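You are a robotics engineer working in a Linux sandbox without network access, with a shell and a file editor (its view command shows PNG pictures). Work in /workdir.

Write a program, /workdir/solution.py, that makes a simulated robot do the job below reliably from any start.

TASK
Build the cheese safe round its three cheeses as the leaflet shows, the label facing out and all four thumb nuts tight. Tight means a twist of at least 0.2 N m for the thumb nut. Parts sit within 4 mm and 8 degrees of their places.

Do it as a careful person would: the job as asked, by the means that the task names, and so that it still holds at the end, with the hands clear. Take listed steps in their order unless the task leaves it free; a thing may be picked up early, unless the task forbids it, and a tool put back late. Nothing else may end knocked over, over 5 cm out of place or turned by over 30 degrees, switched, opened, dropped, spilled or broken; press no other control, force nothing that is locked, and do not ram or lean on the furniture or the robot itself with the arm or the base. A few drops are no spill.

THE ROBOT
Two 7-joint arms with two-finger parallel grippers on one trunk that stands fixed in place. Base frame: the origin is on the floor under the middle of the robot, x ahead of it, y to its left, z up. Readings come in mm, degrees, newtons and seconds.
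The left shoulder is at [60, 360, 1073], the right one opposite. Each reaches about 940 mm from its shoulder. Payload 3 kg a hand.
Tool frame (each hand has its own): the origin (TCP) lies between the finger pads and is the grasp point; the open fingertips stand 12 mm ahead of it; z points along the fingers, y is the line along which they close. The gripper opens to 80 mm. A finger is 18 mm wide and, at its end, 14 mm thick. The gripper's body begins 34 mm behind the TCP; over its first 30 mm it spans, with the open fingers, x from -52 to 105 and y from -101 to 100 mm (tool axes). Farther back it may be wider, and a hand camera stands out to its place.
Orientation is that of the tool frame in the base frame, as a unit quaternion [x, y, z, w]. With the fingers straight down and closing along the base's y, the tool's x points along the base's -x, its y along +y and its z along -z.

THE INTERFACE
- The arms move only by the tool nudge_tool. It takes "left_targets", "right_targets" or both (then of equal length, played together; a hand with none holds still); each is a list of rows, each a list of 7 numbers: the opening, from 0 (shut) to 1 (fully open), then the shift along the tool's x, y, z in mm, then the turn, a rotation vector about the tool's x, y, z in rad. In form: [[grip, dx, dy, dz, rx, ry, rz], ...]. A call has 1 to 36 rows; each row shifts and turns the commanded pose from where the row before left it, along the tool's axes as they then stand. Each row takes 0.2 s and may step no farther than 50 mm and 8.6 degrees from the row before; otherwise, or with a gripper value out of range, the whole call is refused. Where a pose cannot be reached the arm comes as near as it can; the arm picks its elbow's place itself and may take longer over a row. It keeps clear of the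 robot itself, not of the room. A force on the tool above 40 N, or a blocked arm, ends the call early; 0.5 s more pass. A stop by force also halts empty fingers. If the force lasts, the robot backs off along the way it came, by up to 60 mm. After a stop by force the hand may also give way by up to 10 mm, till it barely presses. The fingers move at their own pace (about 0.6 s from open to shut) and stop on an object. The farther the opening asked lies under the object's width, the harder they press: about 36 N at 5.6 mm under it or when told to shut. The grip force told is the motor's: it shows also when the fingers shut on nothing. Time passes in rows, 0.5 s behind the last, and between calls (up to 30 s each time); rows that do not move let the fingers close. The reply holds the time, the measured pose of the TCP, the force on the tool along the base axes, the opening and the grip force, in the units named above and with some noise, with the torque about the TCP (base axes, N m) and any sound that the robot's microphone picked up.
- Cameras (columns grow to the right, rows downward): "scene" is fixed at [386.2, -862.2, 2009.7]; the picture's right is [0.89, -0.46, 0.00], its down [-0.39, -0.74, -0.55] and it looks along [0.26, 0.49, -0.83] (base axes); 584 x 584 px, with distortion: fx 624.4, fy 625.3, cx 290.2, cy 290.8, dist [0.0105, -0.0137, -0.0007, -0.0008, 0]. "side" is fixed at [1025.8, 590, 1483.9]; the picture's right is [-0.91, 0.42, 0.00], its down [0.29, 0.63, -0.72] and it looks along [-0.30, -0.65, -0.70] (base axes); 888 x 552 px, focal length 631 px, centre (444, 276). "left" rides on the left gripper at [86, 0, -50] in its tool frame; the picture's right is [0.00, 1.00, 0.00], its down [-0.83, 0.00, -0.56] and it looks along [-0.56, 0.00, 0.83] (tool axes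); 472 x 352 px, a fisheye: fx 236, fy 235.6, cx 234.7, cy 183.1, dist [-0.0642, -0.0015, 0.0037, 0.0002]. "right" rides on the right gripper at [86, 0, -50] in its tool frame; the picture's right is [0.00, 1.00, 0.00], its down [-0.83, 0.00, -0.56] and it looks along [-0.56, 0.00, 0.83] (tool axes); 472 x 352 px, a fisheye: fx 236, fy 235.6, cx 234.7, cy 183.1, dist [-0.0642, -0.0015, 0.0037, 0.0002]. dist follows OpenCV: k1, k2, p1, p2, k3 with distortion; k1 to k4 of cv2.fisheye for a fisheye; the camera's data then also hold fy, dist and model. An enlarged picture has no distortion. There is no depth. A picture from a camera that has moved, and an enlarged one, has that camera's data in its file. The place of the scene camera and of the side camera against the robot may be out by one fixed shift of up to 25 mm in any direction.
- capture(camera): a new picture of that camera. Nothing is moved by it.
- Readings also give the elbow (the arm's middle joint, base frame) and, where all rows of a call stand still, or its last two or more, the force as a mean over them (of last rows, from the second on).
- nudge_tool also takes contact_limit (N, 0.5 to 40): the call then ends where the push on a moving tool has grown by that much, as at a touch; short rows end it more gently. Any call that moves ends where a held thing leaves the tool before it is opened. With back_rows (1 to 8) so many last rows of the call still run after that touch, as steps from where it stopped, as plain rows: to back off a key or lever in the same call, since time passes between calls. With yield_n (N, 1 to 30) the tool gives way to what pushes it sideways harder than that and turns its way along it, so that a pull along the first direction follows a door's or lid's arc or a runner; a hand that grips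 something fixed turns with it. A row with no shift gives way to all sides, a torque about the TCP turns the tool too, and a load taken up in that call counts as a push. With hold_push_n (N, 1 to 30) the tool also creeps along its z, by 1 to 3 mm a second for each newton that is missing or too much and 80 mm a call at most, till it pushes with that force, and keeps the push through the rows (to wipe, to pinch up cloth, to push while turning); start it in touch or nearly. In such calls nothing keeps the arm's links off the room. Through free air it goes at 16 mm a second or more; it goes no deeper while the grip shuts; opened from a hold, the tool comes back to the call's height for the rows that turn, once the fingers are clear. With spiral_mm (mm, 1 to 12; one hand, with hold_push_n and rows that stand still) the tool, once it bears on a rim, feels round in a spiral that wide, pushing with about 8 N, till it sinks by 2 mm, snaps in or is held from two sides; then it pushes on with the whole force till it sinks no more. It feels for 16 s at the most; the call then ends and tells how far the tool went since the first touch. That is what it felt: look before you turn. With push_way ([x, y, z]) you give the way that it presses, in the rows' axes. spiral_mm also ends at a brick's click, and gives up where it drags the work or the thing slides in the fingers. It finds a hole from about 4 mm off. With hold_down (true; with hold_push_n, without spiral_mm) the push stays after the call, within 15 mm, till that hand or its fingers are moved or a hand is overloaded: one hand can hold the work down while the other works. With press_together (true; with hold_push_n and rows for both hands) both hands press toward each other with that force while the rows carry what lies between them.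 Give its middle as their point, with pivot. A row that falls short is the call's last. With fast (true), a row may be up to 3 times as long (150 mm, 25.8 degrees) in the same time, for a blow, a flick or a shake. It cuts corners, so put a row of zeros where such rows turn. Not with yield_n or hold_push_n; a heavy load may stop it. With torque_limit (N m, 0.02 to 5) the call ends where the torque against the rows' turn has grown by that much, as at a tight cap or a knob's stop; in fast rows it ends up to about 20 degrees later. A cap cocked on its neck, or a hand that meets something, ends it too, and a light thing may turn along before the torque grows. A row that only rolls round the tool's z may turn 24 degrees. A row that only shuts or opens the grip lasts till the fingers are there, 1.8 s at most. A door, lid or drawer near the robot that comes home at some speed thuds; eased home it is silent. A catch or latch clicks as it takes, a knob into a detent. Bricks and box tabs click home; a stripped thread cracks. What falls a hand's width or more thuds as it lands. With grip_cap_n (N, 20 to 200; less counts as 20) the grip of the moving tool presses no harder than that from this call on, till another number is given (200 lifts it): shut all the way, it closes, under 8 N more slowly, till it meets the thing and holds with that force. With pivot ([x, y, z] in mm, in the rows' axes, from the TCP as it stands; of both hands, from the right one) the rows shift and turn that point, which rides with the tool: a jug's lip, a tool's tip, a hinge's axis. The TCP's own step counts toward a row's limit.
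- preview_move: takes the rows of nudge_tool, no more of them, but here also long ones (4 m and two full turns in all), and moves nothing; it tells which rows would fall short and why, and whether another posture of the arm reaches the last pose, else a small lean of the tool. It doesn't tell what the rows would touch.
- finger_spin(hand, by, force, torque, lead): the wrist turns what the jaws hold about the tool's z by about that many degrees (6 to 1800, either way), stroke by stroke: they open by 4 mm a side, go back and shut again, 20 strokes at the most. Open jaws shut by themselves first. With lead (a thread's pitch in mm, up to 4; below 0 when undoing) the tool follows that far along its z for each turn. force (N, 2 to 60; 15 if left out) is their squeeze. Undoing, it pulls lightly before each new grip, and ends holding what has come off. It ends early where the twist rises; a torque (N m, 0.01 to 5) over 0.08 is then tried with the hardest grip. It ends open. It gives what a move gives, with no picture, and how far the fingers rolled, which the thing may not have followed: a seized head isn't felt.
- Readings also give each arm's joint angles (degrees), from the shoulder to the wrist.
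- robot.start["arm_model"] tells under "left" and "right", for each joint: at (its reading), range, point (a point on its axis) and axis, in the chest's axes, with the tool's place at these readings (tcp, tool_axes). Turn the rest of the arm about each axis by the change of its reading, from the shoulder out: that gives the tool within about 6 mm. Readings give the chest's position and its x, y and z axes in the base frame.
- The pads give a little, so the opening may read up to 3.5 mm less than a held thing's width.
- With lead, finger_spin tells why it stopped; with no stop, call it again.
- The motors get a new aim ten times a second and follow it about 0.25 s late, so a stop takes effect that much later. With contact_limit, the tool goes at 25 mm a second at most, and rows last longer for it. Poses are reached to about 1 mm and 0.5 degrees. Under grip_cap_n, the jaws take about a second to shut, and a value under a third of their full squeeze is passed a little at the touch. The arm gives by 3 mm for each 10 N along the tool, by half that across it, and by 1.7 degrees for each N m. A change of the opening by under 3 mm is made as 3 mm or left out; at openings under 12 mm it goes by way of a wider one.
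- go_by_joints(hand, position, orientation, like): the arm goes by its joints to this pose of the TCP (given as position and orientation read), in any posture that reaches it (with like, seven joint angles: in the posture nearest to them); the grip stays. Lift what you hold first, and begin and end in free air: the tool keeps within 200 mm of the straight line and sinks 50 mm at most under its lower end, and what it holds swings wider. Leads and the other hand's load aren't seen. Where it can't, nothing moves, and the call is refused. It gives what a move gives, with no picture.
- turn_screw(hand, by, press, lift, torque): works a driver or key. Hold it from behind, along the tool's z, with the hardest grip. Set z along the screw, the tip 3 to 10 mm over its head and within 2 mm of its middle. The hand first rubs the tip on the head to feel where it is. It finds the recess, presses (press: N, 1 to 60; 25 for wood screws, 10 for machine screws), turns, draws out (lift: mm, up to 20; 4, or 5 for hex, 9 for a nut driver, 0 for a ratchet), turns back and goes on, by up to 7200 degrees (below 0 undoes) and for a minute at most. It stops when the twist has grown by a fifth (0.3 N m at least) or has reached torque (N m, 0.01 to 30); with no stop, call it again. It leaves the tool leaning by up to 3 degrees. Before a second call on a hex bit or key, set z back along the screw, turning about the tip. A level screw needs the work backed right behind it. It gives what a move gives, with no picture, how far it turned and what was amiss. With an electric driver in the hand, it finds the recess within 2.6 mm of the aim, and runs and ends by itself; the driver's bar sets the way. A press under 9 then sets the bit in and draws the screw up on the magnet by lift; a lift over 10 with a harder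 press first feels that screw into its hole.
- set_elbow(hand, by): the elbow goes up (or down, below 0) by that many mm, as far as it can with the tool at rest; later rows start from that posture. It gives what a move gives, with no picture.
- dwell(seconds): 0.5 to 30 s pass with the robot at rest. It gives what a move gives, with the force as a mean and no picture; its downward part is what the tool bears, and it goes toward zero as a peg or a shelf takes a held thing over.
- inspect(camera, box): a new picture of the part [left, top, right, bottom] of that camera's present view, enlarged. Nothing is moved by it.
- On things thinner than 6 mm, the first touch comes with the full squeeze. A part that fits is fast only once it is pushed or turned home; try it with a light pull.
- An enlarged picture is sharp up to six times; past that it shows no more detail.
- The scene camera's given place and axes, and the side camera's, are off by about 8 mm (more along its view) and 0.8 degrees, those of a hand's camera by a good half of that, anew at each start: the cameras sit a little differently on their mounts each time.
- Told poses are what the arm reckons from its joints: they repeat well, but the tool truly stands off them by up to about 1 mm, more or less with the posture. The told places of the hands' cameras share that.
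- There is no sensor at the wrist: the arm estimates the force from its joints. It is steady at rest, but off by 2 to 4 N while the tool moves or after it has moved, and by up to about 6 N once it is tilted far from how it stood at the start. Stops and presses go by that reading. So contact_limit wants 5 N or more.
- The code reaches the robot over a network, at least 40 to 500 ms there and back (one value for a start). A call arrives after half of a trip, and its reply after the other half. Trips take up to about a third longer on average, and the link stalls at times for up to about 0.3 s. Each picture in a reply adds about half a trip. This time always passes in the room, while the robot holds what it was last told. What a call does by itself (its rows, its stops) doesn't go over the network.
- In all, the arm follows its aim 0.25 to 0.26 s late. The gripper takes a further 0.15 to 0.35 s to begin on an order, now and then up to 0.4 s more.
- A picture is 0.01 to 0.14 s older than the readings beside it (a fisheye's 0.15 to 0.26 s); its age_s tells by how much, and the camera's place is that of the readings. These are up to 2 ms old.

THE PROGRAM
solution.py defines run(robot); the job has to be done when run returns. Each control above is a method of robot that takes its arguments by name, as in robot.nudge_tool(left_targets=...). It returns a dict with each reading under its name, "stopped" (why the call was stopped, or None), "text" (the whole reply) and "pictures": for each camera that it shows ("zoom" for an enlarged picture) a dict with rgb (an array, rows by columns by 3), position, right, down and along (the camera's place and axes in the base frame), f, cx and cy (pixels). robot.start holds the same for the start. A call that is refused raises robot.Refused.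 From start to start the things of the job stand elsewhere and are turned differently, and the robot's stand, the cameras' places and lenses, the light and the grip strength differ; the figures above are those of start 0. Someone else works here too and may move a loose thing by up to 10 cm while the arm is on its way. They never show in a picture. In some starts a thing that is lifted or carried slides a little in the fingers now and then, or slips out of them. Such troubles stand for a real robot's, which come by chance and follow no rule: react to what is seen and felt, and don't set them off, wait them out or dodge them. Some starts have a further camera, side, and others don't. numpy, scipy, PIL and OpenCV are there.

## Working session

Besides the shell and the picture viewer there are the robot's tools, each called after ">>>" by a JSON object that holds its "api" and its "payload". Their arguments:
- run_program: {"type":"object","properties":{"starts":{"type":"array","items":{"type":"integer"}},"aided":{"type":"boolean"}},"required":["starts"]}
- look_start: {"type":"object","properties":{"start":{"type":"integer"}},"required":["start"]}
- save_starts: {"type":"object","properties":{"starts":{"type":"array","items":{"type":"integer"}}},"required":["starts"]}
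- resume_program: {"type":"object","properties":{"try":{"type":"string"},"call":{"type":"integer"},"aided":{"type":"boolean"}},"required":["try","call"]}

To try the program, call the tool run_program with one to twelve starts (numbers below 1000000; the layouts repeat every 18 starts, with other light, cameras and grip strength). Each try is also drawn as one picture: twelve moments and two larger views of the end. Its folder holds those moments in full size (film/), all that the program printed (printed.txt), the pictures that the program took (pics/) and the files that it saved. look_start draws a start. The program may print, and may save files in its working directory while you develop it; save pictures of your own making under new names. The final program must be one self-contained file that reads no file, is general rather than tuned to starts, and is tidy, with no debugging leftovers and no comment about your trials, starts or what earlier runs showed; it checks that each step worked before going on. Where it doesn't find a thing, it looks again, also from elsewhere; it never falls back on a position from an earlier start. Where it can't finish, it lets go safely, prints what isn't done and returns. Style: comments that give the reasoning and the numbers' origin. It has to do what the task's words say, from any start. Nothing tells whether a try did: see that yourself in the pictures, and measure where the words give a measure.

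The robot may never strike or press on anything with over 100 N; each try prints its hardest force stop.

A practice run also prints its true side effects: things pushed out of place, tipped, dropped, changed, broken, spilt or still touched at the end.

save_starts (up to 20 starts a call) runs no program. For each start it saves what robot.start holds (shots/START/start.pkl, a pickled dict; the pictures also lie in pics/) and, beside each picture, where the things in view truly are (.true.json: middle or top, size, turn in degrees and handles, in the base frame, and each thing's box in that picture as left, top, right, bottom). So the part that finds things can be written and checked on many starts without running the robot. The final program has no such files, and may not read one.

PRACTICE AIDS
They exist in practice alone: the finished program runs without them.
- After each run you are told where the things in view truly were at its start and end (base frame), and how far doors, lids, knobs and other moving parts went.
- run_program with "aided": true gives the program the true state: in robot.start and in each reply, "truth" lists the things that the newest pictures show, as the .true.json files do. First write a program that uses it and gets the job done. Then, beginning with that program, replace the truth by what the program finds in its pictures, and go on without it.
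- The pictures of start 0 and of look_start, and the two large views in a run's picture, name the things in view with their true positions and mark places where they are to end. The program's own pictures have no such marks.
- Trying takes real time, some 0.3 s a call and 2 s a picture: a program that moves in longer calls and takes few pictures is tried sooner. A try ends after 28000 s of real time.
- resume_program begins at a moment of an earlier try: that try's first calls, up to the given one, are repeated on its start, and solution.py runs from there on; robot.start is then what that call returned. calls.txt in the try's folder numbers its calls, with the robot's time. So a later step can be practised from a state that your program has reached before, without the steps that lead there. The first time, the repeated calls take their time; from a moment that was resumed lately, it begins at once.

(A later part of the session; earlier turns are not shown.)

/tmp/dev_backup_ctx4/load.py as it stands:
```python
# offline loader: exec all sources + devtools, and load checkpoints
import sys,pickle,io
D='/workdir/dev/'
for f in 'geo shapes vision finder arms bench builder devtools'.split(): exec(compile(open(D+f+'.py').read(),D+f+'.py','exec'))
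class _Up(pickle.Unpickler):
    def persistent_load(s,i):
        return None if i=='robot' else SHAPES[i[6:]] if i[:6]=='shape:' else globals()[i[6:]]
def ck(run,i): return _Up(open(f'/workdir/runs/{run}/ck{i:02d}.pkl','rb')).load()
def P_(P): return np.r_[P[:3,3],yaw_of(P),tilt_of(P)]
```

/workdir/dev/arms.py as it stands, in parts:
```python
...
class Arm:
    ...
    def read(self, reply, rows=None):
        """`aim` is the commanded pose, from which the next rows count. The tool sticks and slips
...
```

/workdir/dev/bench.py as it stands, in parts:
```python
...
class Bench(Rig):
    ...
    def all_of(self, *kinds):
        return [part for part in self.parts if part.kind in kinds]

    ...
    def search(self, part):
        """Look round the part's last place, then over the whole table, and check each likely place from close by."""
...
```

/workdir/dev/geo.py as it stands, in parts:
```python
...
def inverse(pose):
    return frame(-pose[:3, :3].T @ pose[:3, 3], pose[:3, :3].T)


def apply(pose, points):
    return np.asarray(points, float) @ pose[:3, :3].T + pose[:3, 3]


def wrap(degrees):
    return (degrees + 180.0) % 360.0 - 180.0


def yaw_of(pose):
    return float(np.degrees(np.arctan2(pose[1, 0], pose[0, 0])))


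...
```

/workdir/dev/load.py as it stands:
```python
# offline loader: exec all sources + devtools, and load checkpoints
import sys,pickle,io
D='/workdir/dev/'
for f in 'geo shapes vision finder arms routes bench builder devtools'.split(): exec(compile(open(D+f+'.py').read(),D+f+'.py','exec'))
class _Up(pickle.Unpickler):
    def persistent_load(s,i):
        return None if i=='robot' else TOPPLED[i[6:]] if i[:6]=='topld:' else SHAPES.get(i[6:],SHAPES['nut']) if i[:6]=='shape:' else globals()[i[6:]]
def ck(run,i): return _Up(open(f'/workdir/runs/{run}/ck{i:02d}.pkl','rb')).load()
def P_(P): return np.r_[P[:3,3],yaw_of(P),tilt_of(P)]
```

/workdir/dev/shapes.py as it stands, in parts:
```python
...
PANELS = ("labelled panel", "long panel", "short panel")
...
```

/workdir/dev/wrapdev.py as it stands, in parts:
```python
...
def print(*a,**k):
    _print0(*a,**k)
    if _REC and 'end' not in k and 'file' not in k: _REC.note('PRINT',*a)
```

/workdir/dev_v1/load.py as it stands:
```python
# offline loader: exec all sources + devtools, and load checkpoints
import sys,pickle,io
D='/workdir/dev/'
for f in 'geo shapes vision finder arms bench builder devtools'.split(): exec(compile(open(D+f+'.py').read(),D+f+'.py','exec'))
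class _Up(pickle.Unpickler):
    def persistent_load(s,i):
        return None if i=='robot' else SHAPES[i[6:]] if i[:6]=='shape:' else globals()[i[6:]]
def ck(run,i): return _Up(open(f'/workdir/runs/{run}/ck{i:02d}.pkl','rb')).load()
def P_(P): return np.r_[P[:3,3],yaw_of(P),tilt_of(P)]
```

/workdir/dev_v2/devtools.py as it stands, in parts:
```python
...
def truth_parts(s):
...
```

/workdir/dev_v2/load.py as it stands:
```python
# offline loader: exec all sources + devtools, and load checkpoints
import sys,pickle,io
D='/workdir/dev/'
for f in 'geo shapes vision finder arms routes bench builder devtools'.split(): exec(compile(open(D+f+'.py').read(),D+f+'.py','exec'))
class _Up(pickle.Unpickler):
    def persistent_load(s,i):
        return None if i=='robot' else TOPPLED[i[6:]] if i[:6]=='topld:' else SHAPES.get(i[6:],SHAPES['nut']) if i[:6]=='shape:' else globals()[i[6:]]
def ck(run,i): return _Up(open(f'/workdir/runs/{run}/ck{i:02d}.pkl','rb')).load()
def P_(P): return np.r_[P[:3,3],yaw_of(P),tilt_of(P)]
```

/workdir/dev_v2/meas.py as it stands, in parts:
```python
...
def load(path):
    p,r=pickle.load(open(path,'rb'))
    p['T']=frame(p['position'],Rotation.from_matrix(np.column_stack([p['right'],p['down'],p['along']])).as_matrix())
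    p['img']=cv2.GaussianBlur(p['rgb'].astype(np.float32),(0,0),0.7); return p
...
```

```bash
cd /workdir; cp -r dev dev_v3; cat > /tmp/q1.py <<'E'
import glob,re,numpy as np
for kind in ('base','roof'):
    v=[]
    for f in glob.glob('/workdir/runs/01[678]_start*/log.txt'):
        step=''
        for l in open(f):
            if '=====' in l: step=l.split('=====')[1].split()[0]
            m=re.search(r'  fit '+kind+r'  sup (\S+)',l)
            if m and step!='0': v.append((float(m.group(1)),f.split('/')[3],step))
    v.sort(); print(kind,len(v),v[:22])
E
python3 /tmp/q1.py; grep -h "play r1 " runs/018_start4*/log.txt | grep -E " w1[3-9]" | head -5 | cut -c1-150
cat > /tmp/q2.py <<'E'
exec(open('/workdir/dev/load.py').read())
for S in range(18):
    P=truth_parts(S); L=[p for p in P if p.kind=='labelled panel']
    if not L: print(S,'none'); continue
    print(S,[(p.kind[:2],apply(inverse(L[0].pose),p.place).round().tolist(),round(wrap(yaw_of(p.pose)-yaw_of(L[0].pose)))) for p in P if p.kind in PANELS[1:]],P_(L[0].pose).round())
E
python3 /tmp/q2.py
```

```text
base 423 [(0.24, '018_start44', '4'), (0.29, '017_start37', '8'), (0.33, '018_start44', '5'), (0.39, '017_start30', '4'), (0.46, '017_start37', '4'), (0.51, '018_start44', '4'), (0.68, '017_start27', '12'), (0.69, '016_start20', '10'), (0.69, '016_start20', '16'), (0.7, '016_start25', '12'), (0.71, '016_start24', '3'), (0.71, '016_start25', '15'), (0.72, '016_start20', '12'), (0.72, '016_start20', '13'), (0.72, '017_start27', '6'), (0.72, '017_start33', '10'), (0.72, '018_start39', '6'), (0.73, '018_start38', '10'), (0.74, '016_start20', '7'), (0.74, '016_start25', '13'), (0.74, '016_start25', '16'), (0.74, '017_start27', '13')]
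roof 138 [(0.09, '017_start33', '1'), (0.12, '017_start28', '1'), (0.26, '018_start42', '1'), (0.66, '016_start25', '17'), (0.72, '016_start20', '17'), (0.73, '016_start20', '17'), (0.74, '016_start20', '19'), (0.75, '016_start20', '18'), (0.76, '016_start25', '17'), (0.76, '016_start25', '18'), (0.76, '018_start46', '17'), (0.77, '016_start20', '19'), (0.78, '016_start20', '18'), (0.78, '016_start20', '20'), (0.78, '016_start25', '19'), (0.79, '016_start25', '18'), (0.79, '018_start48', '18'), (0.8, '016_start25', '19'), (0.82, '016_start20', '20'), (0.82, '016_start25', '20'), (0.82, '017_start27', '19'), (0.83, '017_start27', '17')]
[23 40] play r1 [ 846.4  -431.3   766.1   286.83   -0.41   -0.02] w16.0 g23.7 F[0.9 1.6 1.4] M[ 0.02  0.07 -0.15]  
[24 41] play r1 [ 845.6  -431.3   781.    286.83   -0.28   -0.2 ] w16.0 g24.2 F[ 0.1 -0.3 -2.5] M[ 0.08  0.08 -0.1 ]  
[25 42] play r1 [ 846.3  -431.5   795.1   286.92   -0.44   -0.18] w16.0 g23.8 F[-1.8  1.  -3. ] M[ 0.03 -0.11 -0.08]  
[28 51] play r1 [ 680.2  -689.7   772.3   179.54   -0.57    0.11] w16.0 g24.1 F[-1.6  1.1 -3.6] M[ 0.1  -0.06 -0.19]  
[309 576] play r1 [ 780.8  -140.4   889.    270.17   -0.65    0.81] w19.0 g0.1 F[-2.7 -0.3  1. ] M[ 0.24 -0.14 -0.17]  
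0 [('lo', [1.0, 155.0, 0.0], 0), ('sh', [1.0, 104.0, 0.0], 0), ('sh', [1.0, 52.0, 0.0], 0)] [887. 132. 748.   9.   0.]
1 [('lo', [-1.0, 157.0, 0.0], 0), ('sh', [-1.0, 105.0, 0.0], 0), ('sh', [-0.0, 53.0, 0.0], 0)] [810. 169. 748. -20.   0.]
2 [('lo', [-1.0, 156.0, 0.0], 0), ('sh', [-1.0, 104.0, 0.0], 0), ('sh', [-0.0, 52.0, 0.0], 0)] [816. 131. 748. -25.   0.]
3 [('lo', [-1.0, 156.0, 0.0], 0), ('sh', [-0.0, 104.0, 0.0], 0), ('sh', [-0.0, 52.0, 0.0], 0)] [845. 165. 748.   4.   0.]
4 [('lo', [-0.0, 156.0, 0.0], 0), ('sh', [0.0, 104.0, 0.0], 0), ('sh', [1.0, 52.0, 0.0], 0)] [882. 177. 748.  32.   0.]
5 [('lo', [0.0, 156.0, 0.0], 0), ('sh', [1.0, 105.0, 0.0], 0), ('sh', [1.0, 53.0, 0.0], 0)] [916.  87. 748.  25.   0.]
6 [('lo', [0.0, 156.0, 0.0], 0), ('sh', [0.0, 104.0, 0.0], 0), ('sh', [-0.0, 52.0, 0.0], 0)] [862. 169. 748.  17.   0.]
7 [('lo', [0.0, 156.0, 0.0], 0), ('sh', [0.0, 104.0, 0.0], 0), ('sh', [0.0, 52.0, 0.0], 0)] [804. 120. 748.   0.   0.]
8 [('lo', [0.0, 157.0, 0.0], 0), ('sh', [0.0, 104.0, 0.0], 0), ('sh', [-1.0, 52.0, 0.0], 0)] [791. 139. 748. -24.   0.]
9 [('lo', [-0.0, 155.0, 0.0], 0), ('sh', [0.0, 104.0, 0.0], 0), ('sh', [-0.0, 52.0, 0.0], 0)] [838.  88. 748.   6.   0.]
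10 [('lo', [-1.0, 157.0, 0.0], 0), ('sh', [-1.0, 105.0, 0.0], 0), ('sh', [-0.0, 53.0, 0.0], 0)] [807. 139. 748.  -1.   0.]
11 [('lo', [0.0, 155.0, 0.0], 0), ('sh', [0.0, 104.0, 0.0], 0), ('sh', [1.0, 52.0, 0.0], 0)] [777. 124. 748. -37.   0.]
12 [('lo', [-0.0, 156.0, 0.0], 0), ('sh', [-0.0, 105.0, 0.0], 0), ('sh', [0.0, 53.0, 0.0], 0)] [791.  62. 748.   2.   0.]
13 [('lo', [1.0, 156.0, 0.0], 0), ('sh', [1.0, 104.0, 0.0], 0), ('sh', [1.0, 52.0, 0.0], 0)] [813. 168. 748.   8.   0.]
14 [('lo', [-1.0, 157.0, 0.0], 0), ('sh', [0.0, 104.0, 0.0], 0), ('sh', [-0.0, 52.0, 0.0], 0)] [859.  62. 748.  35.   0.]
15 [('lo', [-0.0, 156.0, 0.0], 0), ('sh', [0.0, 104.0, 0.0], 0), ('sh', [0.0, 52.0, 0.0], 0)] [797. 154. 748. -23.   0.]
16 [('lo', [-0.0, 156.0, 0.0], 0), ('sh', [0.0, 104.0, 0.0], 0), ('sh', [-0.0, 52.0, 0.0], 0)] [828. 173. 748. -23.   0.]
17 [('lo', [0.0, 156.0, 0.0], 0), ('sh', [-0.0, 104.0, 0.0], 0), ('sh', [0.0, 52.0, 0.0], 0)] [808. 172. 748. -21.   0.]
```

```bash
cd /workdir; cat > /tmp/q2.py <<'E'
exec(open('/workdir/dev/load.py').read())
import glob
for d in sorted(glob.glob('/workdir/runs/01[678]_start*')):
    run=d.split('/')[-1]; S=int(run.split('start')[1])%18
    try: b=ck(run,1)
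    except Exception as e: print(run,'no ck'); continue
    L=b.all_of('labelled panel')[0]; T=truth_parts(S)
    err=[apply(inverse(t.pose),min((p for p in b.all_of(t.kind)),key=lambda p:np.linalg.norm(p.place-t.place)).place)[:2].round().tolist() for t in T if t.kind in PANELS]
    print(run,apply(inverse(L.pose),b.all_of('long panel')[0].place).round(),[t.kind[:2] for t in T if t.kind in PANELS],err, b.surveys)
E
python3 /tmp/q2.py; grep -n -A14 "def truth_parts" dev/devtools.py
```

```text
016_start18 [ -1. 156.  -0.] ['lo', 'sh', 'sh', 'la'] [[-1.0, -0.0], [-1.0, -0.0], [-1.0, -1.0], [-0.0, -1.0]] 1
016_start20 [   1. -155.   -0.] ['lo', 'sh', 'sh', 'la'] [[-1.0, -1.0], [-1.0, -1.0], [-1.0, -1.0], [-1.0, -0.0]] 1
016_start24 [ -1. 155.  -1.] ['lo', 'sh', 'sh', 'la'] [[-0.0, 0.0], [-1.0, -0.0], [-0.0, 0.0], [-0.0, 0.0]] 1
016_start25 [ -2. 155.  -0.] ['lo', 'sh', 'sh', 'la'] [[-1.0, 0.0], [-0.0, 0.0], [0.0, 1.0], [1.0, 0.0]] 1
017_start26 [   1. -155.   -0.] ['lo', 'sh', 'sh', 'la'] [[-1.0, -1.0], [-1.0, -0.0], [1.0, -0.0], [0.0, 0.0]] 1
017_start27 [ -0. 156.   0.] ['lo', 'sh', 'sh', 'la'] [[-1.0, -1.0], [-1.0, -1.0], [-0.0, -1.0], [0.0, -1.0]] 1
017_start28 [ -1. 156.   1.] ['lo', 'sh', 'sh', 'la'] [[-3.0, -0.0], [-2.0, -0.0], [-2.0, -0.0], [-1.0, 0.0]] 1
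017_start29 [  25. -104.    0.] ['lo', 'sh', 'sh', 'la'] [[-25.0, -52.0], [-16.0, -35.0], [-9.0, -17.0], [0.0, -0.0]] 1
017_start30 [  1. 156.   0.] ['lo', 'sh', 'sh', 'la'] [[-1.0, -0.0], [-1.0, -1.0], [-2.0, -1.0], [-2.0, -0.0]] 1
017_start31 [ -1. 156.   0.] ['lo', 'sh', 'sh', 'la'] [[-1.0, -1.0], [-1.0, -1.0], [-0.0, -1.0], [1.0, -1.0]] 1
017_start32 [ -0. 156.   0.] ['lo', 'sh', 'sh', 'la'] [[1.0, 1.0], [-0.0, 1.0], [-0.0, 1.0], [0.0, 1.0]] 1
017_start33 [   1. -156.    0.] ['lo', 'sh', 'sh', 'la'] [[-0.0, -2.0], [-0.0, -1.0], [-1.0, -1.0], [0.0, -1.0]] 1
017_start34 [   0. -156.   -0.] ['lo', 'sh', 'sh', 'la'] [[-2.0, -1.0], [-2.0, -1.0], [-1.0, -0.0], [-1.0, -0.0]] 1
017_start35 [   1. -156.    0.] ['lo', 'sh', 'sh', 'la'] [[-2.0, -1.0], [-1.0, -0.0], [-1.0, -1.0], [0.0, -1.0]] 1
017_start36 [ -1. 156.  -0.] ['lo', 'sh', 'sh', 'la'] [[-1.0, 0.0], [-1.0, -0.0], [-1.0, -0.0], [0.0, -0.0]] 1
017_start37 [   1. -156.    1.] ['lo', 'sh', 'sh', 'la'] [[-2.0, -2.0], [-1.0, -1.0], [-1.0, -1.0], [-1.0, -0.0]] 1
018_start38 [  -0. -156.    1.] ['lo', 'sh', 'sh', 'la'] [[1.0, -1.0], [1.0, -1.0], [0.0, -1.0], [0.0, -1.0]] 1
018_start39 [ -0. 156.   1.] ['lo', 'sh', 'sh', 'la'] [[-2.0, -1.0], [-2.0, -1.0], [-2.0, -1.0], [-1.0, -1.0]] 1
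018_start40 [ -0. 156.   0.] ['lo', 'sh', 'sh', 'la'] [[-1.0, 1.0], [-1.0, 1.0], [-1.0, 1.0], [0.0, 2.0]] 1
018_start41 [ -0. 156.   0.] ['lo', 'sh', 'sh', 'la'] [[-1.0, 0.0], [-2.0, 0.0], [-2.0, -0.0], [-2.0, 1.0]] 1
018_start42 [ -2. 156.   0.] ['lo', 'sh', 'sh', 'la'] [[-1.0, 0.0], [-1.0, -1.0], [-1.0, -1.0], [-1.0, -1.0]] 1
018_start43 [ -1. 155.  -0.] ['lo', 'sh', 'sh', 'la'] [[-2.0, 0.0], [-2.0, 1.0], [-1.0, 1.0], [-1.0, 1.0]] 1
018_start44 [   1. -155.   -0.] ['lo', 'sh', 'sh', 'la'] [[-1.0, -2.0], [-1.0, -1.0], [0.0, -1.0], [-0.0, 0.0]] 1
018_start45 [ -1. 156.  -0.] ['lo', 'sh', 'sh', 'la'] [[-1.0, 1.0], [-2.0, 0.0], [-1.0, 0.0], [-1.0, 0.0]] 1
018_start46 [ -1. 156.   0.] ['lo', 'sh', 'sh', 'la'] [[-3.0, -0.0], [-2.0, -1.0], [-2.0, -1.0], [-1.0, -0.0]] 1
018_start47 [  26. -103.    0.] ['lo', 'sh', 'sh', 'la'] [[-24.0, -52.0], [-16.0, -36.0], [-8.0, -18.0], [1.0, -1.0]] 1
018_start48 [ -1. 156.   0.] ['lo', 'sh', 'sh', 'la'] [[-0.0, -0.0], [-0.0, -1.0], [-0.0, -1.0], [-0.0, -0.0]] 1
018_start49 [ -1. 156.   1.] ['lo', 'sh', 'sh', 'la'] [[-1.0, -0.0], [-1.0, -1.0], [-1.0, -1.0], [0.0, -1.0]] 1
8:def truth_parts(s):
9-    T={}
10-    for f in glob.glob(f'/workdir/shots/{s}/pics/*.true.json'):
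11-        for t in json.load(open(f))['things']: T[(t['name'],tuple(t['centre']))]=t
12-    out=[]
13-    for t in T.values():
14-        k=KIND.get(t['name'],t['name']); P=placed(*t['centre'][:2],t['foot_top_z'][0],t['yaw'])
15-        if k=='labelled panel': P=P@shift(y=5.5)
16-        out.append(Part(k,P))
17-    return out
18-def overlay(view,parts,others=(),scale=1):
19-    im=cv2.resize(view.rgb.clip(0,255).astype('u1'),None,fx=scale,fy=scale,interpolation=cv2.INTER_CUBIC)
20-    for t in traces_of([view],parts,list(parts)+list(others),0.6):
21-        good=t.weight*(np.abs(t.linearise()[0])<np.maximum(.5*t.scale,.7))>.3
22-        for q,g in zip((t.pixels+.5)*scale-.5,good): cv2.circle(im,(int(q[0]*16),int(q[1]*16)),11,(0,255,255) if g else (255,0,255),-1,cv2.LINE_AA,4)
```

```bash
cd /workdir; python3 - <<'E'
import json,glob
for f in glob.glob('/workdir/shots/7/pics/*side.true.json'):
    for t in json.load(open(f))['things']:
        if 'panel' in t['name']: print(t)
E
sed -n 383,400p dev/vision.py
```

```text
{'name': 'long gauze panel', 'centre': [804.0, 275.0, 810.0], 'size': [174.0, 6.0, 123.0], 'yaw': 0.0, 'tilt': 0, 'foot_top_z': [748.0, 871.0], 'box': [305, 122, 382, 205]}
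{'name': 'short gauze panel', 'centre': [804.0, 223.0, 810.0], 'size': [124.0, 6.0, 123.0], 'yaw': 0.0, 'tilt': 0, 'foot_top_z': [748.0, 871.0], 'box': [334, 144, 393, 202]}
{'name': 'short gauze panel', 'centre': [804.0, 171.0, 810.0], 'size': [124.0, 6.0, 123.0], 'yaw': 0.0, 'tilt': 0, 'foot_top_z': [748.0, 871.0], 'box': [353, 144, 411, 226]}
{'name': 'labelled gauze panel', 'centre': [804.0, 114.0, 810.0], 'size': [174.0, 17.0, 123.0], 'yaw': 0.0, 'tilt': 0, 'foot_top_z': [748.0, 871.0], 'box': [361, 147, 440, 243]}
        shifts = np.arange(-60, 61)
        return self.PITCH * abs(shifts[np.argmax([(earlier.slope[low:high] * np.roll(self.slope, n, 0)[low:high]).sum() for n in shifts])])


def shows_label(view, panel):
    """The label, 60 mm long, is white on the blue top rail. So on its
    face the rail's middle is at least half as red again as its ends."""
    pose = view.seen_pose(panel)
    side = np.sign(inverse(pose)[1, 3])
    middle, ends = (view.colours(to_pixels(view.lens, apply(pose, points))[None])[0, :, 0].mean()
                    for xs in (range(-24, 25, 3), (-46, -42, -38, 38, 42, 46))
                    for points in [[(x, 3 * side, RAIL + z) for x in xs for z in (4, 7, 10)]])
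    return middle > 1.5 * ends


def label_side(view, panel):
    """The sign of y on the panel's labelled face."""
    return np.sign(inverse(view.seen_pose(panel))[1, 3]) * (1 if shows_label(view, panel) else -1)
```

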